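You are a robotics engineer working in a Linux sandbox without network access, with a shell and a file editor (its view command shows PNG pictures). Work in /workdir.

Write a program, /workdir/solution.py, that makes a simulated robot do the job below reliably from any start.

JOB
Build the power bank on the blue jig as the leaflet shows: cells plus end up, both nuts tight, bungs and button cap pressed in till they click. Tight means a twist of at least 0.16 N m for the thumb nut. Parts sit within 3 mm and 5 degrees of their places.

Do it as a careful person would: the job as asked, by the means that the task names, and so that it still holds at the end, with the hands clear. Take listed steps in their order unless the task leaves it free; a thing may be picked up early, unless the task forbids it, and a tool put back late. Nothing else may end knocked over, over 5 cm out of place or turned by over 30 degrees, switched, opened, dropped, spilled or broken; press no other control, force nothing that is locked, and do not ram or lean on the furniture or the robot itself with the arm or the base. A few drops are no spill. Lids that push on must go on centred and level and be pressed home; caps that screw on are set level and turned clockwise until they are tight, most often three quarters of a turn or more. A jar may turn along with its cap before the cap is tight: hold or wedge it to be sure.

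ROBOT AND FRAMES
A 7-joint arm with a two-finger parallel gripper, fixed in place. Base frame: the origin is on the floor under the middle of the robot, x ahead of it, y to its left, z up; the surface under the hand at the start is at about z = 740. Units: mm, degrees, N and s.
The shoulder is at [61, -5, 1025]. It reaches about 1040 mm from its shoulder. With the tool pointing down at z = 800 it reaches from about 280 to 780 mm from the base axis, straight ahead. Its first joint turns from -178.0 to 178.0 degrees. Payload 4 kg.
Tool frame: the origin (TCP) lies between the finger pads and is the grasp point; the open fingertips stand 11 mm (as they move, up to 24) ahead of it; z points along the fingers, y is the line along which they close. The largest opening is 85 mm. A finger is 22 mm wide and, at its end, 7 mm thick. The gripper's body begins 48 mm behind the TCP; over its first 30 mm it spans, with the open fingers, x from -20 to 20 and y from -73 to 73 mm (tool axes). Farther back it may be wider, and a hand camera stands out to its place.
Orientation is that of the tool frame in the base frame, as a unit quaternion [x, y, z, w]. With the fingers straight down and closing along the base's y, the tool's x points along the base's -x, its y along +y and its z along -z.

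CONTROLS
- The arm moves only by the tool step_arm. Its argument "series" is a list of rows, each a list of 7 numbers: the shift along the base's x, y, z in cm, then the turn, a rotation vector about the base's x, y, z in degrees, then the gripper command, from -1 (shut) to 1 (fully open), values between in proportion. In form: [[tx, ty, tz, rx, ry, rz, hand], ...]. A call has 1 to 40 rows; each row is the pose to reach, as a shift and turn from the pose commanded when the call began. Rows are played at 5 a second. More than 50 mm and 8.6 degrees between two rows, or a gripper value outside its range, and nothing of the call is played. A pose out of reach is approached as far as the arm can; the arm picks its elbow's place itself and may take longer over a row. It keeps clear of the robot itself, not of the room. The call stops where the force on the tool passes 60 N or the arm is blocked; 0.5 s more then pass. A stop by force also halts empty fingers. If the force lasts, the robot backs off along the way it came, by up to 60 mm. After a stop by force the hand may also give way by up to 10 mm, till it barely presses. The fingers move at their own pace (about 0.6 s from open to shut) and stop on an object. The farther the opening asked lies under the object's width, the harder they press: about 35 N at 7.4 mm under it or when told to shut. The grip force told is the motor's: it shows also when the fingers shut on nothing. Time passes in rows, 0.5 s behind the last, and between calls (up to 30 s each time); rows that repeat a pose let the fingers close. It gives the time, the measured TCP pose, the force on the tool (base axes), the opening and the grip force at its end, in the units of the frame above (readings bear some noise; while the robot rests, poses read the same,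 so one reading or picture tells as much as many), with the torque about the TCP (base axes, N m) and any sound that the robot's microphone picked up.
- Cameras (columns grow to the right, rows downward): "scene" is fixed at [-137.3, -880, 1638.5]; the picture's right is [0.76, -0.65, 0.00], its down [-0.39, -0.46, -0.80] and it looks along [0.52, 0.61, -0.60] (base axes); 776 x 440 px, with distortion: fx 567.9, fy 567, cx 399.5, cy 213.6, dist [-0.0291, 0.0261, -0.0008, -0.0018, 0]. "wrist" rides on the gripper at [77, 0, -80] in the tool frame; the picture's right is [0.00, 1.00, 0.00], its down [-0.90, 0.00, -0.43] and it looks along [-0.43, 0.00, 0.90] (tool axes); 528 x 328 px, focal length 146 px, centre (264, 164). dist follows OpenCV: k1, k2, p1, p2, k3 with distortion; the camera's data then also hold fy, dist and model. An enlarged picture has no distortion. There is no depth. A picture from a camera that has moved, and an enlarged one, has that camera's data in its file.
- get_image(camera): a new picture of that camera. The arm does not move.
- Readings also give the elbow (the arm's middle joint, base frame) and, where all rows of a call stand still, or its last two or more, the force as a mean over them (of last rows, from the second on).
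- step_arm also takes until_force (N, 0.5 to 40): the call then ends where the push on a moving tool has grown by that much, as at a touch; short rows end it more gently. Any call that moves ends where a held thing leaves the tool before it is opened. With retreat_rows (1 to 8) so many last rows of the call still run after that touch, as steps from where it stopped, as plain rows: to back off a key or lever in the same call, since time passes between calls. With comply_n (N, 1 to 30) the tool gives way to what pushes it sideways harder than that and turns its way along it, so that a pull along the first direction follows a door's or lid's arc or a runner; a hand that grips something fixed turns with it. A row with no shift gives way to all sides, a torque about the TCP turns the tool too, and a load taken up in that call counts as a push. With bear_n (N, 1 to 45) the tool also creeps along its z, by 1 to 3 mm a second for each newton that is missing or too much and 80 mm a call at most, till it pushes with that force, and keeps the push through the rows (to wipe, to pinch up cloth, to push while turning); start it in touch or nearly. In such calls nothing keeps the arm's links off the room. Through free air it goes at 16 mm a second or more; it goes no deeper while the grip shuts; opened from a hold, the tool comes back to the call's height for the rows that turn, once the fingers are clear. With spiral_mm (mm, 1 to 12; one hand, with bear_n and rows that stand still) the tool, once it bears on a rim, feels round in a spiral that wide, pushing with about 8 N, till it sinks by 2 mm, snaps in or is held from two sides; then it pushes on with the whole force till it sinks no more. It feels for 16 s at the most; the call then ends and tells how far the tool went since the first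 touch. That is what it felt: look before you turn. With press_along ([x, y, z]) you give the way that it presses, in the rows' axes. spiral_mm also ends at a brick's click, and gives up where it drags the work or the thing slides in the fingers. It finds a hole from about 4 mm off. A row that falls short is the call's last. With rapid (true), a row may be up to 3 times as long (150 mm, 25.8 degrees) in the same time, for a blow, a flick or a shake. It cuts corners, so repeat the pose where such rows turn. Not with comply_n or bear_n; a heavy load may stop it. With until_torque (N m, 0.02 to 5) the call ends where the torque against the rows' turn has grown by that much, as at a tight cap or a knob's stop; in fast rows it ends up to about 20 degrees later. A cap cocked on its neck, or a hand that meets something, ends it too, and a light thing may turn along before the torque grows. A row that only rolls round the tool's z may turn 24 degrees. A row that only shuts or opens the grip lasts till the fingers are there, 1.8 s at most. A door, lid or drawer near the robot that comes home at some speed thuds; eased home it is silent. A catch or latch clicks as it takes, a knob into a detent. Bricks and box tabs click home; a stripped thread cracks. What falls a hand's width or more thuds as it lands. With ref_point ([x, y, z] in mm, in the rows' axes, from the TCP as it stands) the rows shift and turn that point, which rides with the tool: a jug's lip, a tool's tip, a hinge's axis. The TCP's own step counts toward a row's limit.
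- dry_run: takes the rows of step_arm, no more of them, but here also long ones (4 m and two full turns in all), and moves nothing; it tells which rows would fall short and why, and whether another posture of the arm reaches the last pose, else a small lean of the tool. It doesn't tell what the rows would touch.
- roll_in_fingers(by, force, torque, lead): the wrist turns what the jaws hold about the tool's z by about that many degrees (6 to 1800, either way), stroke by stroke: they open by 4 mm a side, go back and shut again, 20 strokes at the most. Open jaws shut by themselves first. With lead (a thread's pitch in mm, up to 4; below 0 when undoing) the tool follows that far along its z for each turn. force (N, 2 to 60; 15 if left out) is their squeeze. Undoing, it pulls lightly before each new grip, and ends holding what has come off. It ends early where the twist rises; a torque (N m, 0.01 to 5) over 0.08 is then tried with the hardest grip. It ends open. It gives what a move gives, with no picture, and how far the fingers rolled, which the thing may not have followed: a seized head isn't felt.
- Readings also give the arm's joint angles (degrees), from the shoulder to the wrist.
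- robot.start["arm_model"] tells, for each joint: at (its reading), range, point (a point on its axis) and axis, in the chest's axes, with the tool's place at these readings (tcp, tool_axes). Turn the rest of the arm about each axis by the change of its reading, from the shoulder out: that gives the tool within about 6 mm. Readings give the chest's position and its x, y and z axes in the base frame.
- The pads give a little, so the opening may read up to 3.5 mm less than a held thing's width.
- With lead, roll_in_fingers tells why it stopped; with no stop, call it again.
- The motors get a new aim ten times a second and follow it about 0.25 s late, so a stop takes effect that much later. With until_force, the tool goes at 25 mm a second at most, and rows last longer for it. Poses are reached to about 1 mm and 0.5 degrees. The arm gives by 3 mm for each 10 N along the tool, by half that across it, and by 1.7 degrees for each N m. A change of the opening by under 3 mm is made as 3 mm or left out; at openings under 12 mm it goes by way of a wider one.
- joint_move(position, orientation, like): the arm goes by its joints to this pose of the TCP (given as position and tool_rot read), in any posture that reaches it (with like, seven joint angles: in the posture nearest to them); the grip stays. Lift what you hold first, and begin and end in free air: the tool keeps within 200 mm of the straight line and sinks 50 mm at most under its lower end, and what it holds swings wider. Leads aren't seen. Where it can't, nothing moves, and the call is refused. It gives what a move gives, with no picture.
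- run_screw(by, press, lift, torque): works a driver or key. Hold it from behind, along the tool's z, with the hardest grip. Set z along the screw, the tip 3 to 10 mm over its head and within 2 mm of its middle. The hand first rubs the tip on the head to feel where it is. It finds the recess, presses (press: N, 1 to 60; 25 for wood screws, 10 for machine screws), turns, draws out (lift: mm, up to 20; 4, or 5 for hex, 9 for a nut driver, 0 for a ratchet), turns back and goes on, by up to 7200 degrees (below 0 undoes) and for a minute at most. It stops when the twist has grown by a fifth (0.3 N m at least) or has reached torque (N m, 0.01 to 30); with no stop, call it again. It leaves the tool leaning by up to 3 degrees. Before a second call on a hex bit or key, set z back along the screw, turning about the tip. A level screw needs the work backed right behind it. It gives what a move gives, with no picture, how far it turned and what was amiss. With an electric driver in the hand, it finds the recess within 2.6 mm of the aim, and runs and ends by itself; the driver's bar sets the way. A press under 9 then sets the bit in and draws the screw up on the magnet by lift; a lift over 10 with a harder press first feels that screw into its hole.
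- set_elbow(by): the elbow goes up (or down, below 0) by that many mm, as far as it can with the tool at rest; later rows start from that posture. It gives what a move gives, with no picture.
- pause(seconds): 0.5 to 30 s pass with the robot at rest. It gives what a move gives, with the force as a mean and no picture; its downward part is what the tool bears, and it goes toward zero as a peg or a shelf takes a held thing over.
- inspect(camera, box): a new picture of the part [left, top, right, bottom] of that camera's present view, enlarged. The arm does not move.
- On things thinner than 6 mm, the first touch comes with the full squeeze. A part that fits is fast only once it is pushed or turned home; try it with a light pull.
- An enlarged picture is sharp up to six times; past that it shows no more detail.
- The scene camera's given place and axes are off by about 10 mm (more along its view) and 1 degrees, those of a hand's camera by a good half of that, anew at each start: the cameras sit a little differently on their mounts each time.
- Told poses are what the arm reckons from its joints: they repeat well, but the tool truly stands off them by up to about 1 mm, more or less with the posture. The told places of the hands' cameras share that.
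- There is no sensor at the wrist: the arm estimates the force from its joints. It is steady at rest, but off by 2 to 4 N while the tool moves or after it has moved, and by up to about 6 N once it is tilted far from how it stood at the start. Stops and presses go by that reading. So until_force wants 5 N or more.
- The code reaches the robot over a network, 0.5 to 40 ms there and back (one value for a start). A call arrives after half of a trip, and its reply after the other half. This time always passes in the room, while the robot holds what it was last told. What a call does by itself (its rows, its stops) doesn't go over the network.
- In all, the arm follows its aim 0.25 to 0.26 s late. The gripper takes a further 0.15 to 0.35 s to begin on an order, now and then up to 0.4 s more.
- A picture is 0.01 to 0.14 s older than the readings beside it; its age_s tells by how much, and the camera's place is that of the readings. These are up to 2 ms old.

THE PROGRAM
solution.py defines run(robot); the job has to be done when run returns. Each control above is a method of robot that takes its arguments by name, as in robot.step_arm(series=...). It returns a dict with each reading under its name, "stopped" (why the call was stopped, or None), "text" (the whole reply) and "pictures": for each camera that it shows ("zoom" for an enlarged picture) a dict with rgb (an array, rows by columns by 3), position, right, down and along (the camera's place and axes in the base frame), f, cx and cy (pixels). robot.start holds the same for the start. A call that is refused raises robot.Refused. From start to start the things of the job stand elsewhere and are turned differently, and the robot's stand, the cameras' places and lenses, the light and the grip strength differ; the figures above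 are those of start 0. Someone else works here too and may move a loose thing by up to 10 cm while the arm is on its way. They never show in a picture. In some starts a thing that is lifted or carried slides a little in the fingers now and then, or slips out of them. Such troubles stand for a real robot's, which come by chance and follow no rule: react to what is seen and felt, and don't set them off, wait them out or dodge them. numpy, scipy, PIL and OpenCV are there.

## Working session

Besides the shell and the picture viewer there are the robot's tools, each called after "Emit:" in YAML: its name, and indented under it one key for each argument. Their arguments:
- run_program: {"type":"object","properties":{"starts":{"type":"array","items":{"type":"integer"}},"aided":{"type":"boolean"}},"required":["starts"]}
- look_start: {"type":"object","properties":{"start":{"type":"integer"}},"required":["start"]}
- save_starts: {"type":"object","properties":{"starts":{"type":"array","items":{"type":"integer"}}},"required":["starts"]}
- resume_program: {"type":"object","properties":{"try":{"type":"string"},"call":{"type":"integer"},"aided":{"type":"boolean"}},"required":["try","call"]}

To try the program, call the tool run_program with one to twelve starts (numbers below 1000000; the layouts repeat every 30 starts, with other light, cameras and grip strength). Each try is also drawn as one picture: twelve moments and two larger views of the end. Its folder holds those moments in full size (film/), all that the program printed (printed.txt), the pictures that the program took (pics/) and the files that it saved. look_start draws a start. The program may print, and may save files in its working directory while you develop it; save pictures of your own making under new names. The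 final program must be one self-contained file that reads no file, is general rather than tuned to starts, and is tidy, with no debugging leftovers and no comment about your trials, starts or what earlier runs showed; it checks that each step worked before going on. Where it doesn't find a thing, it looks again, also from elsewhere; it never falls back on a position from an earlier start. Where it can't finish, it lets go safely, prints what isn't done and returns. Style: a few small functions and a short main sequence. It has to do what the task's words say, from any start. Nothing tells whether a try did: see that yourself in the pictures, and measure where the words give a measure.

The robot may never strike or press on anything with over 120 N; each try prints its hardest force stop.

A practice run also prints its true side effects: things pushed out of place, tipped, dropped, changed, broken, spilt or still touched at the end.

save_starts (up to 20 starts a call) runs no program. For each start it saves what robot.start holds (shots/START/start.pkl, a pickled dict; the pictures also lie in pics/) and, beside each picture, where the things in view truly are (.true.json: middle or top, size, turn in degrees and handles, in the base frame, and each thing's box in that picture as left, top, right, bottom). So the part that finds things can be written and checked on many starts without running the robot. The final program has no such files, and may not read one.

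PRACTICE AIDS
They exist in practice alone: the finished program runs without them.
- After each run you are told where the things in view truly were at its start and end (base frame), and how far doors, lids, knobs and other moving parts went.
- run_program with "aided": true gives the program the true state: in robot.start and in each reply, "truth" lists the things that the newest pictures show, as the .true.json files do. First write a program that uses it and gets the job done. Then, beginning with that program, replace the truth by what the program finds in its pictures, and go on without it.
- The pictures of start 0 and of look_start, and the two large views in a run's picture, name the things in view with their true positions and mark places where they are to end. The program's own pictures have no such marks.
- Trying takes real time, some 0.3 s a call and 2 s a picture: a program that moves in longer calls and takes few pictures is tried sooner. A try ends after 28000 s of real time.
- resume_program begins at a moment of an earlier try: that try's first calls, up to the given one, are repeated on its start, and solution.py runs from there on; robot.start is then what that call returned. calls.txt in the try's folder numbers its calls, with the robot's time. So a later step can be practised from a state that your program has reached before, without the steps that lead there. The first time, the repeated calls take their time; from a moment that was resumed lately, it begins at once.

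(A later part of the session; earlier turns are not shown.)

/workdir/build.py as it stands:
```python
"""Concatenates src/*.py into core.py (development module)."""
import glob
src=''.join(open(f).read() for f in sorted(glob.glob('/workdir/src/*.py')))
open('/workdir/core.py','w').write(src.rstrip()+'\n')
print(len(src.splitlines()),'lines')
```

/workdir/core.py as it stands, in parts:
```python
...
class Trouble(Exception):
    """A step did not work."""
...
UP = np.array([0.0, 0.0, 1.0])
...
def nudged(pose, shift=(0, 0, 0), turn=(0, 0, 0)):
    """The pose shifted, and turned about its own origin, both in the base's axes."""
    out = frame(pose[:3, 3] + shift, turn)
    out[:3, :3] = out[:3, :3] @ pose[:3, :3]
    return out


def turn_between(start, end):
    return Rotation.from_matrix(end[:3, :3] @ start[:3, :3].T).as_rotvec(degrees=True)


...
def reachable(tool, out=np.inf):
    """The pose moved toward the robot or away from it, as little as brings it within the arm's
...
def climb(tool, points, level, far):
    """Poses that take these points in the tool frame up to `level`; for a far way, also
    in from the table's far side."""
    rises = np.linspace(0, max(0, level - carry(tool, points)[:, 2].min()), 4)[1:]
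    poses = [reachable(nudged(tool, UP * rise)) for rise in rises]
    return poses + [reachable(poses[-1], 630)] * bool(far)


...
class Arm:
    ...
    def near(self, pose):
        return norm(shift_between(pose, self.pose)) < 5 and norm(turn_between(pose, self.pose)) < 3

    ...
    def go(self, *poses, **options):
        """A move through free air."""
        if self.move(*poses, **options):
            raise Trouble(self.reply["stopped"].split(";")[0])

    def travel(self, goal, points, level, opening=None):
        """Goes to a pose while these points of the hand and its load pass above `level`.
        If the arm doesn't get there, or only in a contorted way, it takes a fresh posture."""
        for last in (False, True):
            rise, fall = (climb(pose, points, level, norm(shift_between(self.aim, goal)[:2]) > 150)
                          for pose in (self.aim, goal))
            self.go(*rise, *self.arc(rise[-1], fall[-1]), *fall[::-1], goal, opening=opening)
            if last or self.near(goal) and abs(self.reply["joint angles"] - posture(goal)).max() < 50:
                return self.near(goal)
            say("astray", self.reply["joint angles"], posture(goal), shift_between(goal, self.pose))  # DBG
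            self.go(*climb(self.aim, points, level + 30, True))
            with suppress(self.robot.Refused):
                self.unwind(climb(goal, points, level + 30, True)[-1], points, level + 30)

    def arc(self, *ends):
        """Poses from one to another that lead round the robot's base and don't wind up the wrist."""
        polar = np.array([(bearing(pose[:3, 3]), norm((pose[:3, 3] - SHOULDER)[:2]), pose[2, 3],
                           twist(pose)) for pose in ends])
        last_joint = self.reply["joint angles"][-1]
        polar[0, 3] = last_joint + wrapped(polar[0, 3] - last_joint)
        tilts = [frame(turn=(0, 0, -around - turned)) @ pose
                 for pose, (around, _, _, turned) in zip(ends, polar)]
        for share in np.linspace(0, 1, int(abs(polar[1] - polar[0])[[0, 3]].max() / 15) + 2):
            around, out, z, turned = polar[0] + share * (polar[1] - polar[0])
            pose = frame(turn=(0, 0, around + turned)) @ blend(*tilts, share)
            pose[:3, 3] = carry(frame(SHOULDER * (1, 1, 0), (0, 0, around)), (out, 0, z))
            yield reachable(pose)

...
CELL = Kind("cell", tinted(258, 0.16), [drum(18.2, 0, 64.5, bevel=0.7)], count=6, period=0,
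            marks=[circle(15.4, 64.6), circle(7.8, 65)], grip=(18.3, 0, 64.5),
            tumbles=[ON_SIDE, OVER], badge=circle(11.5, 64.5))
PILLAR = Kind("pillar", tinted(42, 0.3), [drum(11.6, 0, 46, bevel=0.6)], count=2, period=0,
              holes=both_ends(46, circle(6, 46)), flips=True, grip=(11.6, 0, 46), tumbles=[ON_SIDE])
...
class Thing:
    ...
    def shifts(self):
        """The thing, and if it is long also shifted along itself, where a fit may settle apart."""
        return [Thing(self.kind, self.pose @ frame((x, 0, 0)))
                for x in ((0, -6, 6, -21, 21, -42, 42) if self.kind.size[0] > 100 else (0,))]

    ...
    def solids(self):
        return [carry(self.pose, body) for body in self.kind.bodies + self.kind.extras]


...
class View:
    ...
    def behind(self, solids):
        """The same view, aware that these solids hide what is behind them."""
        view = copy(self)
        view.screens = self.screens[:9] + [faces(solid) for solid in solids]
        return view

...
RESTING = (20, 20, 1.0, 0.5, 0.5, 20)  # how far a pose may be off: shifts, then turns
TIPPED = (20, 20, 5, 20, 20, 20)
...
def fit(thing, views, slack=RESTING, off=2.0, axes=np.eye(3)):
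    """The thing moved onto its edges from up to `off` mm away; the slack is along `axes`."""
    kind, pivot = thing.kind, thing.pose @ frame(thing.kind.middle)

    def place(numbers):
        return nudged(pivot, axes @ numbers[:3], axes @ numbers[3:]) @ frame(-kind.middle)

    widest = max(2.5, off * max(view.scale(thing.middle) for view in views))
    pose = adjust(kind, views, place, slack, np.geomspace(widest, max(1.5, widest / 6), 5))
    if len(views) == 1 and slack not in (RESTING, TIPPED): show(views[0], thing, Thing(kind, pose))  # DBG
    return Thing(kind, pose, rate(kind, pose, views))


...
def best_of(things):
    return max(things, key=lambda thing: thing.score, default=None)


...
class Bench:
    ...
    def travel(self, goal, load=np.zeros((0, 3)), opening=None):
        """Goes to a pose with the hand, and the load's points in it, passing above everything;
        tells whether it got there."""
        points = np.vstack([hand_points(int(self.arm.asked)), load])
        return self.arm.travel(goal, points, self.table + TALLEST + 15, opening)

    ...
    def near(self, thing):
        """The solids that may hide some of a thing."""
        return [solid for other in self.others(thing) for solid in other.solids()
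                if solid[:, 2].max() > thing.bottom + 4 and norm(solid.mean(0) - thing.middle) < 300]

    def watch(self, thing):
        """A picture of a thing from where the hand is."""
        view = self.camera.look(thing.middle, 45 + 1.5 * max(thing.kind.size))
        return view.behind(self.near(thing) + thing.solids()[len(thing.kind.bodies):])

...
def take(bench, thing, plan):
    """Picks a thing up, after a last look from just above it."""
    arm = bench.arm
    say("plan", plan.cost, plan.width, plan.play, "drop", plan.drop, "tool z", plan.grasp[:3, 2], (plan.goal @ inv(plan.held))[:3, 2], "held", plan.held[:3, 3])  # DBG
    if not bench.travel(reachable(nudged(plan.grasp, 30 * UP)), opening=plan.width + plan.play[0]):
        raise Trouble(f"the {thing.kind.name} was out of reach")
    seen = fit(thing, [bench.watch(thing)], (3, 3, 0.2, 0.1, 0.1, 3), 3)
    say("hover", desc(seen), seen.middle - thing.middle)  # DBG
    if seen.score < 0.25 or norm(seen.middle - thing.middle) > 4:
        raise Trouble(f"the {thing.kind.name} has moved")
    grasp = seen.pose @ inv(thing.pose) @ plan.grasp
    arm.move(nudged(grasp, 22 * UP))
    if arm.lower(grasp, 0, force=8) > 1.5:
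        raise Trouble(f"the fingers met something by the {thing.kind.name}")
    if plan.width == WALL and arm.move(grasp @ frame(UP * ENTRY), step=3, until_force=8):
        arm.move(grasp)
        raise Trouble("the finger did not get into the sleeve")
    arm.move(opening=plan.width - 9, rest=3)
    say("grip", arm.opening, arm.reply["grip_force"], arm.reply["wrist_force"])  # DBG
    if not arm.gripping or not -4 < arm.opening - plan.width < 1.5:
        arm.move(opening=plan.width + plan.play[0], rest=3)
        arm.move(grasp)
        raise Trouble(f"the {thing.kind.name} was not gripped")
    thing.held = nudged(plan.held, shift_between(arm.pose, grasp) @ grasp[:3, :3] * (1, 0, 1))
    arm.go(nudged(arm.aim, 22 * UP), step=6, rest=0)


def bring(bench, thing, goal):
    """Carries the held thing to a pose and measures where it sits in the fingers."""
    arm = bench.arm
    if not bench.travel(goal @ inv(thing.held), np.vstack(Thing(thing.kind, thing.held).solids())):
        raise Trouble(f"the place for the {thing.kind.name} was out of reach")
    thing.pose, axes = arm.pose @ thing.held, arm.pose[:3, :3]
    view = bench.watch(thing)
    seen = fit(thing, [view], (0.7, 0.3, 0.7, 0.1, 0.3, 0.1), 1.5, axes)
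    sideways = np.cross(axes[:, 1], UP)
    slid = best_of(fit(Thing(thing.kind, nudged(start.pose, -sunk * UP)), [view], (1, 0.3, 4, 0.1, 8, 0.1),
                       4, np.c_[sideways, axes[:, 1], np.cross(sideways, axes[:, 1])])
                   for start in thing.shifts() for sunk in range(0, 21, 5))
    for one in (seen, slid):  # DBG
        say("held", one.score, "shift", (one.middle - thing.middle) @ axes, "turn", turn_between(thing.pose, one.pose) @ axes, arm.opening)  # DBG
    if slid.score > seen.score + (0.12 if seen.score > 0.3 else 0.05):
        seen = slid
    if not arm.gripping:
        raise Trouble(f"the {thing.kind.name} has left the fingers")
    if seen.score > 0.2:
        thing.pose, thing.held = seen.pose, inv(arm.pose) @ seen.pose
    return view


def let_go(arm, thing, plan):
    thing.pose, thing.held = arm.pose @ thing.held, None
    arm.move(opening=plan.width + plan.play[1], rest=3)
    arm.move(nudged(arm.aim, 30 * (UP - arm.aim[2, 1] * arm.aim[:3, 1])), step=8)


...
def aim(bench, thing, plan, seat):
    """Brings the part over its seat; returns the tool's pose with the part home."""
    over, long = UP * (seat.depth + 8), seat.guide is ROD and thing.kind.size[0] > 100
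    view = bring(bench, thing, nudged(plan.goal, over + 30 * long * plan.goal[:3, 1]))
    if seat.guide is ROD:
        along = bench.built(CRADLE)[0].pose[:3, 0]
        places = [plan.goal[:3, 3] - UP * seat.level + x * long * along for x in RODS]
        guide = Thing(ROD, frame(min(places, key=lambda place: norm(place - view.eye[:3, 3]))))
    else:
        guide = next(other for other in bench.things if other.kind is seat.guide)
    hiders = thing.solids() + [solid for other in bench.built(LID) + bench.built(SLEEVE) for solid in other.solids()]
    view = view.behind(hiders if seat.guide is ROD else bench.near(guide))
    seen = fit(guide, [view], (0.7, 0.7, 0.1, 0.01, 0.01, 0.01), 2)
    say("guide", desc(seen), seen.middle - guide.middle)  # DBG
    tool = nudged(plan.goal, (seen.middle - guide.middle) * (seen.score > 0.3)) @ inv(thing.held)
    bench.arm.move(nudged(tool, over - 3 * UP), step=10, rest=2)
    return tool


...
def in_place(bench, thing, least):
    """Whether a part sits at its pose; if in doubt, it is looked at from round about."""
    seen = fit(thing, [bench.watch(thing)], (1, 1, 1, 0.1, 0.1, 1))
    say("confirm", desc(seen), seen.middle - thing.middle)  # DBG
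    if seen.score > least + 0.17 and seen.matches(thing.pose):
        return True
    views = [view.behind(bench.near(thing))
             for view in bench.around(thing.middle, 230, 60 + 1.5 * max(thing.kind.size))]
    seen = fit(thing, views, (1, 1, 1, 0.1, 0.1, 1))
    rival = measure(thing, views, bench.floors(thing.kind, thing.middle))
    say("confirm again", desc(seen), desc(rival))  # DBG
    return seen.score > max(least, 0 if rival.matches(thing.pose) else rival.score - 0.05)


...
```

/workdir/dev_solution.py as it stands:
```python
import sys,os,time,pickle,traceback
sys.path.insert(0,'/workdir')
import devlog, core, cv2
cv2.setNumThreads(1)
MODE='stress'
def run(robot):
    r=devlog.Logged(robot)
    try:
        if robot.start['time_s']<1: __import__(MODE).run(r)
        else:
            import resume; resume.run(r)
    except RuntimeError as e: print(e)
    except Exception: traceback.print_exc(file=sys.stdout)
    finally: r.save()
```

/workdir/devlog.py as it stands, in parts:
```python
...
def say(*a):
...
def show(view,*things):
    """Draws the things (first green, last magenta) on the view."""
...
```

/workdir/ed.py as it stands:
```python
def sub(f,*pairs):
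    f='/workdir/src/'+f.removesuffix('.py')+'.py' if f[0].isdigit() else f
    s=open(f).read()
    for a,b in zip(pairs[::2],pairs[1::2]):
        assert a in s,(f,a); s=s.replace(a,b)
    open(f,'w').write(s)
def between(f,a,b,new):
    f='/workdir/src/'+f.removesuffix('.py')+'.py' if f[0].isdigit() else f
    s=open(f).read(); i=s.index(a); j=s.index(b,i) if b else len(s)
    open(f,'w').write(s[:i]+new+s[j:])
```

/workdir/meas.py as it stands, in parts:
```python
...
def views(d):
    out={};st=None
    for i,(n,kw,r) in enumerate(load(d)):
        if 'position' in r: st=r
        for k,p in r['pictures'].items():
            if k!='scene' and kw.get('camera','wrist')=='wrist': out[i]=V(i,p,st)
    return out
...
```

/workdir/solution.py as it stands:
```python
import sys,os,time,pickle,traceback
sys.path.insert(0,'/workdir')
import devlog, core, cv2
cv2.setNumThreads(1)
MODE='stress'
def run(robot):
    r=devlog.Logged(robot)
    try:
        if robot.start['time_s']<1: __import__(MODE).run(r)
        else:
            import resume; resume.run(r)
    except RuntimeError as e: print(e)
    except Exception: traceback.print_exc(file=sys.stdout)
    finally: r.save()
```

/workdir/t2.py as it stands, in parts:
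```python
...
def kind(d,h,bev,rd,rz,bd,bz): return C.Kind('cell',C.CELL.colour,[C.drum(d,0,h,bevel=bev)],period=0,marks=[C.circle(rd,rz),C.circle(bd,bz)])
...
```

View /tmp/m.png

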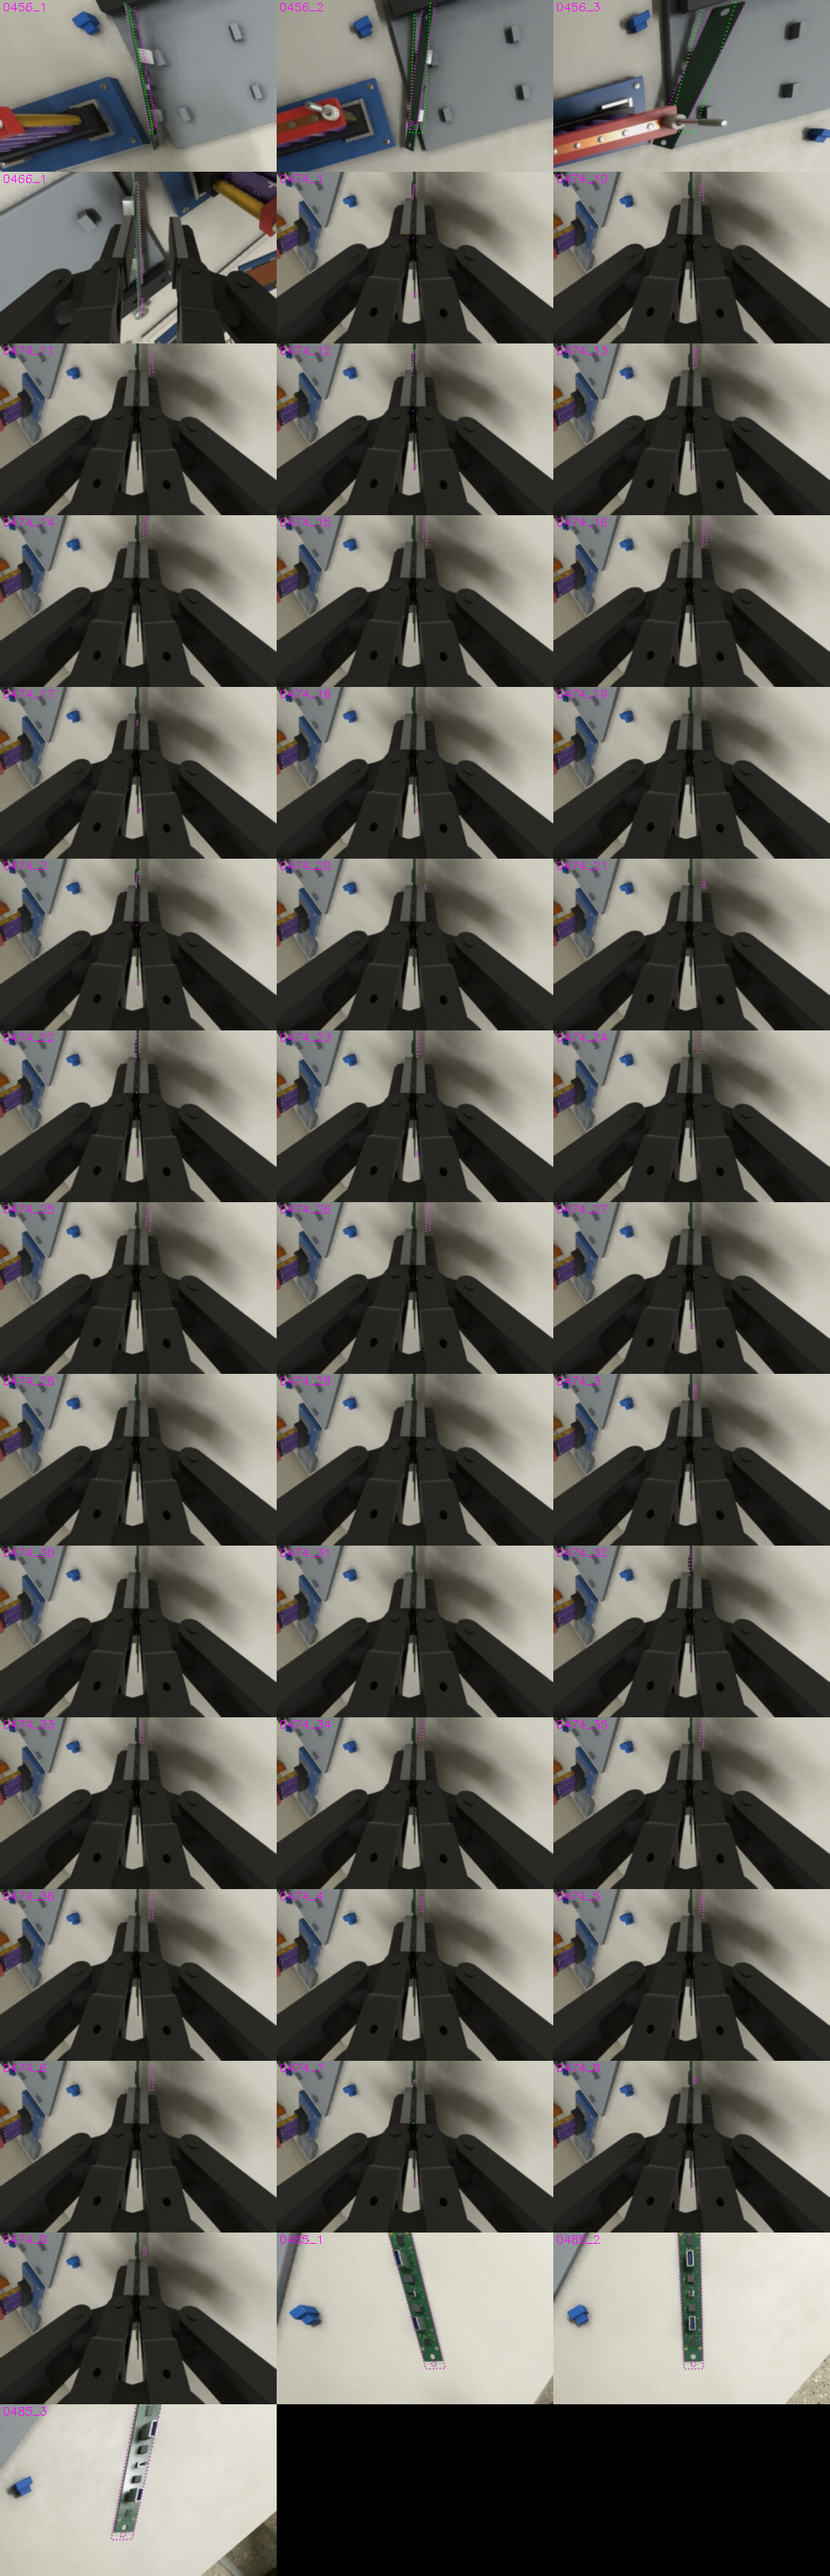

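```bash
cd /workdir && python - <<'E'
from ed import *
sub('40_find','''    if len(views) == 1 and slack not in (RESTING, TIPPED): show(views[0], thing, Thing(kind, pose))  # DBG
''','')
between('70_work','def bring(','def let_go(','''def in_hand(bench, thing, held):
    """Measures how far the held thing has slid from where it was gripped; returns the picture."""
    arm = bench.arm
    thing.pose, axes = arm.pose @ held, arm.pose[:3, :3]
    view, sideways = bench.watch(thing), np.cross(axes[:, 1], UP)
    seen = fit(thing, [view], (0.7, 0.3, 0.7, 0.1, 0.3, 0.1), 1.5, axes)
    slid = best_of(fit(Thing(thing.kind, nudged(start.pose, -sunk * UP)), [view], (1, 0.3, 4, 0.1, 8, 0.1),
                       4, np.c_[sideways, axes[:, 1], np.cross(sideways, axes[:, 1])])
                   for start in thing.shifts() for sunk in range(0, 21, 5))
    show(view, seen, slid)  # DBG
    for one in (seen, slid):  # DBG
        say("held", one.score, "shift", (one.middle - thing.middle) @ axes, "turn", turn_between(thing.pose, one.pose) @ axes, arm.opening)  # DBG
    if slid.score > seen.score + (0.12 if seen.score > 0.3 else 0.05):
        seen = slid
    if not arm.gripping or seen.score < 0.25 and thing.kind in (CELL, PILLAR):
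        raise Trouble(f"the {thing.kind.name} has slipped in the fingers")
    if seen.score > 0.2:
        thing.pose, thing.held = seen.pose, inv(arm.pose) @ seen.pose
    return view


def bring(bench, thing, goal):
    """Carries the held thing to a pose, with a look at it on the way down and another there."""
    held = thing.held
    if not bench.travel(reachable(nudged(goal @ inv(held), 55 * UP)), np.vstack(Thing(thing.kind, held).solids())):
        raise Trouble(f"the place for the {thing.kind.name} was out of reach")
    in_hand(bench, thing, held)
    bench.arm.go(goal @ inv(thing.held), step=20)
    return in_hand(bench, thing, held)


''')
sub('70_work','''    seen = fit(thing, [bench.watch(thing)], (3, 3, 0.2, 0.1, 0.1, 3), 3)
''','''    seen = fit(thing, [bench.watch(thing)], (3, 3, 0.2, 0.1, 0.1, 3), 3)
    show(bench.last, thing, seen)  # DBG
''','''    say("guide",''','''    show(view, guide, seen)  # DBG
    say("guide",''','''    say("confirm", ''','''    show(bench.last, thing, seen)  # DBG
    say("confirm", ''')
sub('50_bench','''        return view.behind(self.near(thing) + thing.solids()[len''','''        self.last = view  # DBG
        return view.behind(self.near(thing) + thing.solids()[len''')
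sub('20_arm','''            self.go(*rise, *self.arc(rise[-1], fall[-1]), *fall[::-1], goal, opening=opening)''',
'''            over = [climb(pose, points, level, False)[-1] for pose in self.arc(rise[-1], fall[-1])]
            self.go(*rise, *over, *fall[::-1], goal, opening=opening)''','''            yield reachable(pose)''','''            yield pose''')
E
python build.py; cat devlog.py | sed -n 1,80p
```

```text
1613 lines
"""Development wrapper: records every call and reply."""
import pickle, os, time, numpy as np
def pack(r):
    import cv2
    r=dict(r); r['pictures']={k:{**v,'rgb':cv2.imencode('.png',v['rgb'])[1]} for k,v in r.get('pictures',{}).items()}; return r
class Logged:
    def __init__(self, robot):
        CURRENT[0]=self; self._r=robot; self.start=robot.start; self.Refused=robot.Refused; self.log=[('start',{},pack(robot.start))]; self.t0=time.time()
    def __getattr__(self,name):
        f=getattr(self._r,name)
        def call(**kw):
            r=f(**kw); self.log.append((name,kw,pack(r)))
            if time.time()-self.t0>LIMIT[0]: raise RuntimeError('dev time limit')
            return r
        return call
    def save(self):
        import cv2
        out=self.log
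        pickle.dump(out,open('log.pkl','wb'))
        print('real time',round(time.time()-self.t0),'cpu',round(time.process_time()),'MB',__import__('resource').getrusage(0).ru_maxrss//1024,'calls',len(out),'pics',sum(len(r['pictures']) for _,_,r in out))
def load(d):
    import cv2
    L=pickle.load(open(d+'/log.pkl','rb'))
    for n,kw,r in L:
        for v in r['pictures'].values(): v['rgb']=cv2.imdecode(v['rgb'],1)
    return L
LIMIT=[6000]; TR=[0]; CURRENT=[None]; SHOWN=[]
def say(*a):
    n=len(CURRENT[0].log)-1 if CURRENT[0] else 0
    s=f'[{n}] '+' '.join(str(np.round(x,2).tolist()) if isinstance(x,(np.ndarray,float,list,tuple)) else str(x) for x in a)
    if CURRENT[0]: open('trace.txt','a').write(s+'\n')
    else: print(s)
    if a[0]=='=====': TR[0]=0
    if a[0]=='TROUBLE':
        TR[0]+=1
        if TR[0]>=6: raise RuntimeError('dev trouble limit')
def desc(t):
    m=t.middle; P=t.pose
    return f"{t.kind.name.split()[-1]}({m[0]:.1f},{m[1]:.1f},{m[2]:.1f} y{np.degrees(np.arctan2(P[1,0],P[0,0])):.1f} t{np.degrees(np.arccos(np.clip(P[2,2],-1,1))):.1f} s{t.score:.2f})"
def show(view,*things):
    """Draws the things (first green, last magenta) on the view."""
    import cv2
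    if not CURRENT[0]: return
    im=np.clip(view.rgb,0,255).astype(np.uint8)
    for t,col in zip(things,[(0,255,0),(255,0,255)][-len(things):]):
        P=view.outline(t.kind,t.pose,110)[0]@t.pose[:3,:3].T+t.pose[:3,3]
        for p in view.project(P[view.shows(P)]): cv2.circle(im,tuple((p*16).astype(int)),10,col,-1,cv2.LINE_AA,4)
    n=len(CURRENT[0].log)-1; SHOWN.append(n); k=SHOWN.count(n)
    cv2.imwrite(f'v{n:04d}_{k}.jpg',im[...,::-1])
def checkpoint(bench,seat,x):
    if not CURRENT[0]: return
    n=len(CURRENT[0].log)-1
    try: D=pickle.load(open('checkpoints.pkl','rb'))
    except Exception: D={}
    D[n]=dict(things=[(t.kind.name,t.pose,t.score,t.seated) for t in bench.things],mount=bench.camera.mount,white=bench.camera.white,table=bench.table,area=bench.area,asked=bench.arm.asked,done=(seat.kind.name if seat else None,x))
    pickle.dump(D,open('checkpoints.pkl','wb')); say('checkpoint',n)
```

```bash
cd /workdir && sed -i "s/^MODE=.*/MODE='core'/" dev_solution.py && cp dev_solution.py solution.py && python - <<'E'
import glob,collections
cnt=collections.Counter()
for d in sorted(glob.glob('runs/02[0-7]_*')):
    try: T=open(d+'/trace.txt').read().split('\n'); P=open(d+'/printed.txt').read()
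    except: continue
    cur=None
    for k,t in enumerate(T):
        if '=====' in t: cur=t.split('===== ')[1].rsplit(' ',1)[0]
        if cur in('lid','board','contact bar') and ('INJECT' in t or 'TROUBLE' in t and 'left the tool' in t and 'inj' not in t):
            m=[x for x in T[k:k+25] if '] plan' in x]; ms=[x for x in T[k:T.index(m[0])] if 'measure' in x or 'vote' in x][-2:] if m else []
            print(d[5:],cur,'inj' if 'INJ' in t else 'REAL',[x.split(') ')[0].split('] ')[1][-22:] for x in ms],'noclick' if 'No click' in P else '')
E
grep "lower \[7, -1\|press" runs/027_start108/trace.txt | cut -c1-120
```

```text
024_start30 contact bar inj ['.2 y126.6 t179.8 s0.33', 'vote 0.95'] 
024_start30 board inj [] 
024_start31 board inj ['50.8 y1.5 t180.0 s0.42', 'vote -0.77'] 
024_start32 contact bar inj ['9.2 y98.0 t179.8 s0.59', 'vote -0.99'] 
024_start32 lid inj ['756.2 y90.1 t0.0 s0.36', '751.6 y95.3 t0.2 s0.57'] 
024_start34 contact bar inj ['760.3 y93.0 t0.2 s0.79', 'vote 1.04'] 
024_start34 board inj ['.8 y100.5 t179.3 s0.56', 'vote -0.75'] 
024_start35 board inj ['.5 y123.8 t179.4 s0.33', 'vote -0.63'] 
024_start35 lid inj ['759.1 y90.7 t0.4 s0.62'] 
024_start39 contact bar inj ['45.2 y153.3 t0.2 s0.42', 'vote 0.99'] 
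024_start39 board inj ['vote 0.39', '760.0 y90.4 t0.1 s0.65'] 
024_start40 contact bar inj ['752.0 y93.1 t0.2 s0.75', 'vote -1.01'] 
024_start40 board inj ['.0 y106.2 t179.3 s0.60', 'vote -0.69'] 
024_start40 lid inj ['53.7 y163.8 t1.9 s0.57'] 
024_start42 contact bar inj ['4.4 y95.7 t179.8 s0.33', 'vote -1.0'] 
024_start45 contact bar inj ['61.0 y100.2 t0.3 s0.67', 'vote 1.03'] 
024_start47 contact bar inj ['.1 y151.3 t179.9 s0.42', 'vote -1.01'] 
026_start60 lid REAL ['60.2 y101.0 t0.1 s0.61'] 
026_start66 board REAL ['40.4 y111.6 t0.1 s0.80', 'vote 0.85'] 
027_start100 board inj [] 
027_start102 contact bar inj ['754.6 y25.9 t1.6 s0.66', 'vote 1.03'] 
027_start103 board inj ['49.0 y176.3 t0.2 s0.67', 'vote 0.7'] 
027_start104 contact bar inj ['59.8 y154.1 t3.8 s0.78', 'vote 0.98'] 
027_start104 board inj ['3 y-177.6 t130.5 s0.32', 'vote -0.55'] 
027_start105 contact bar inj ['753.7 y95.8 t1.9 s0.58', 'vote 1.06'] 
027_start106 board inj ['.7 y144.6 t179.9 s0.30', 'vote -0.69'] 
027_start106 lid inj [] 
027_start107 contact bar inj ['.8 y128.5 t179.5 s0.75', 'vote -1.03'] 
027_start107 board inj ['.0 y-18.4 t130.1 s0.22', 'vote 0.28'] 
027_start108 lid inj ['839.5 y89.9 t0.5 s0.31', '744.2 y91.9 t0.2 s0.65'] noclick
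027_start109 board inj ['56.0 y124.1 t0.3 s0.58', 'vote 0.71'] 
[913] press [-1.19, -1.09, -0.82] : [-2.0, -1.4, 0.1]
[992] lower [7, -1] end [0.41, 0.04, 6.78] True [-0.1, 1.5, -0.1] [-0.35, -0.13, -0.08] 12.0
[993] press [0.41, 0.34, -0.32] : [-0.1, 0.5, -7.1]
[1066] lower [7, -1] end [0.28, 0.5, -0.05] False [-1.6, 0.7, -0.1] [-0.18, -0.27, -0.04] 12.0
[1067] press [2.28, 1.2, 0.15] : [1.7, 0.6, 0.0]
```

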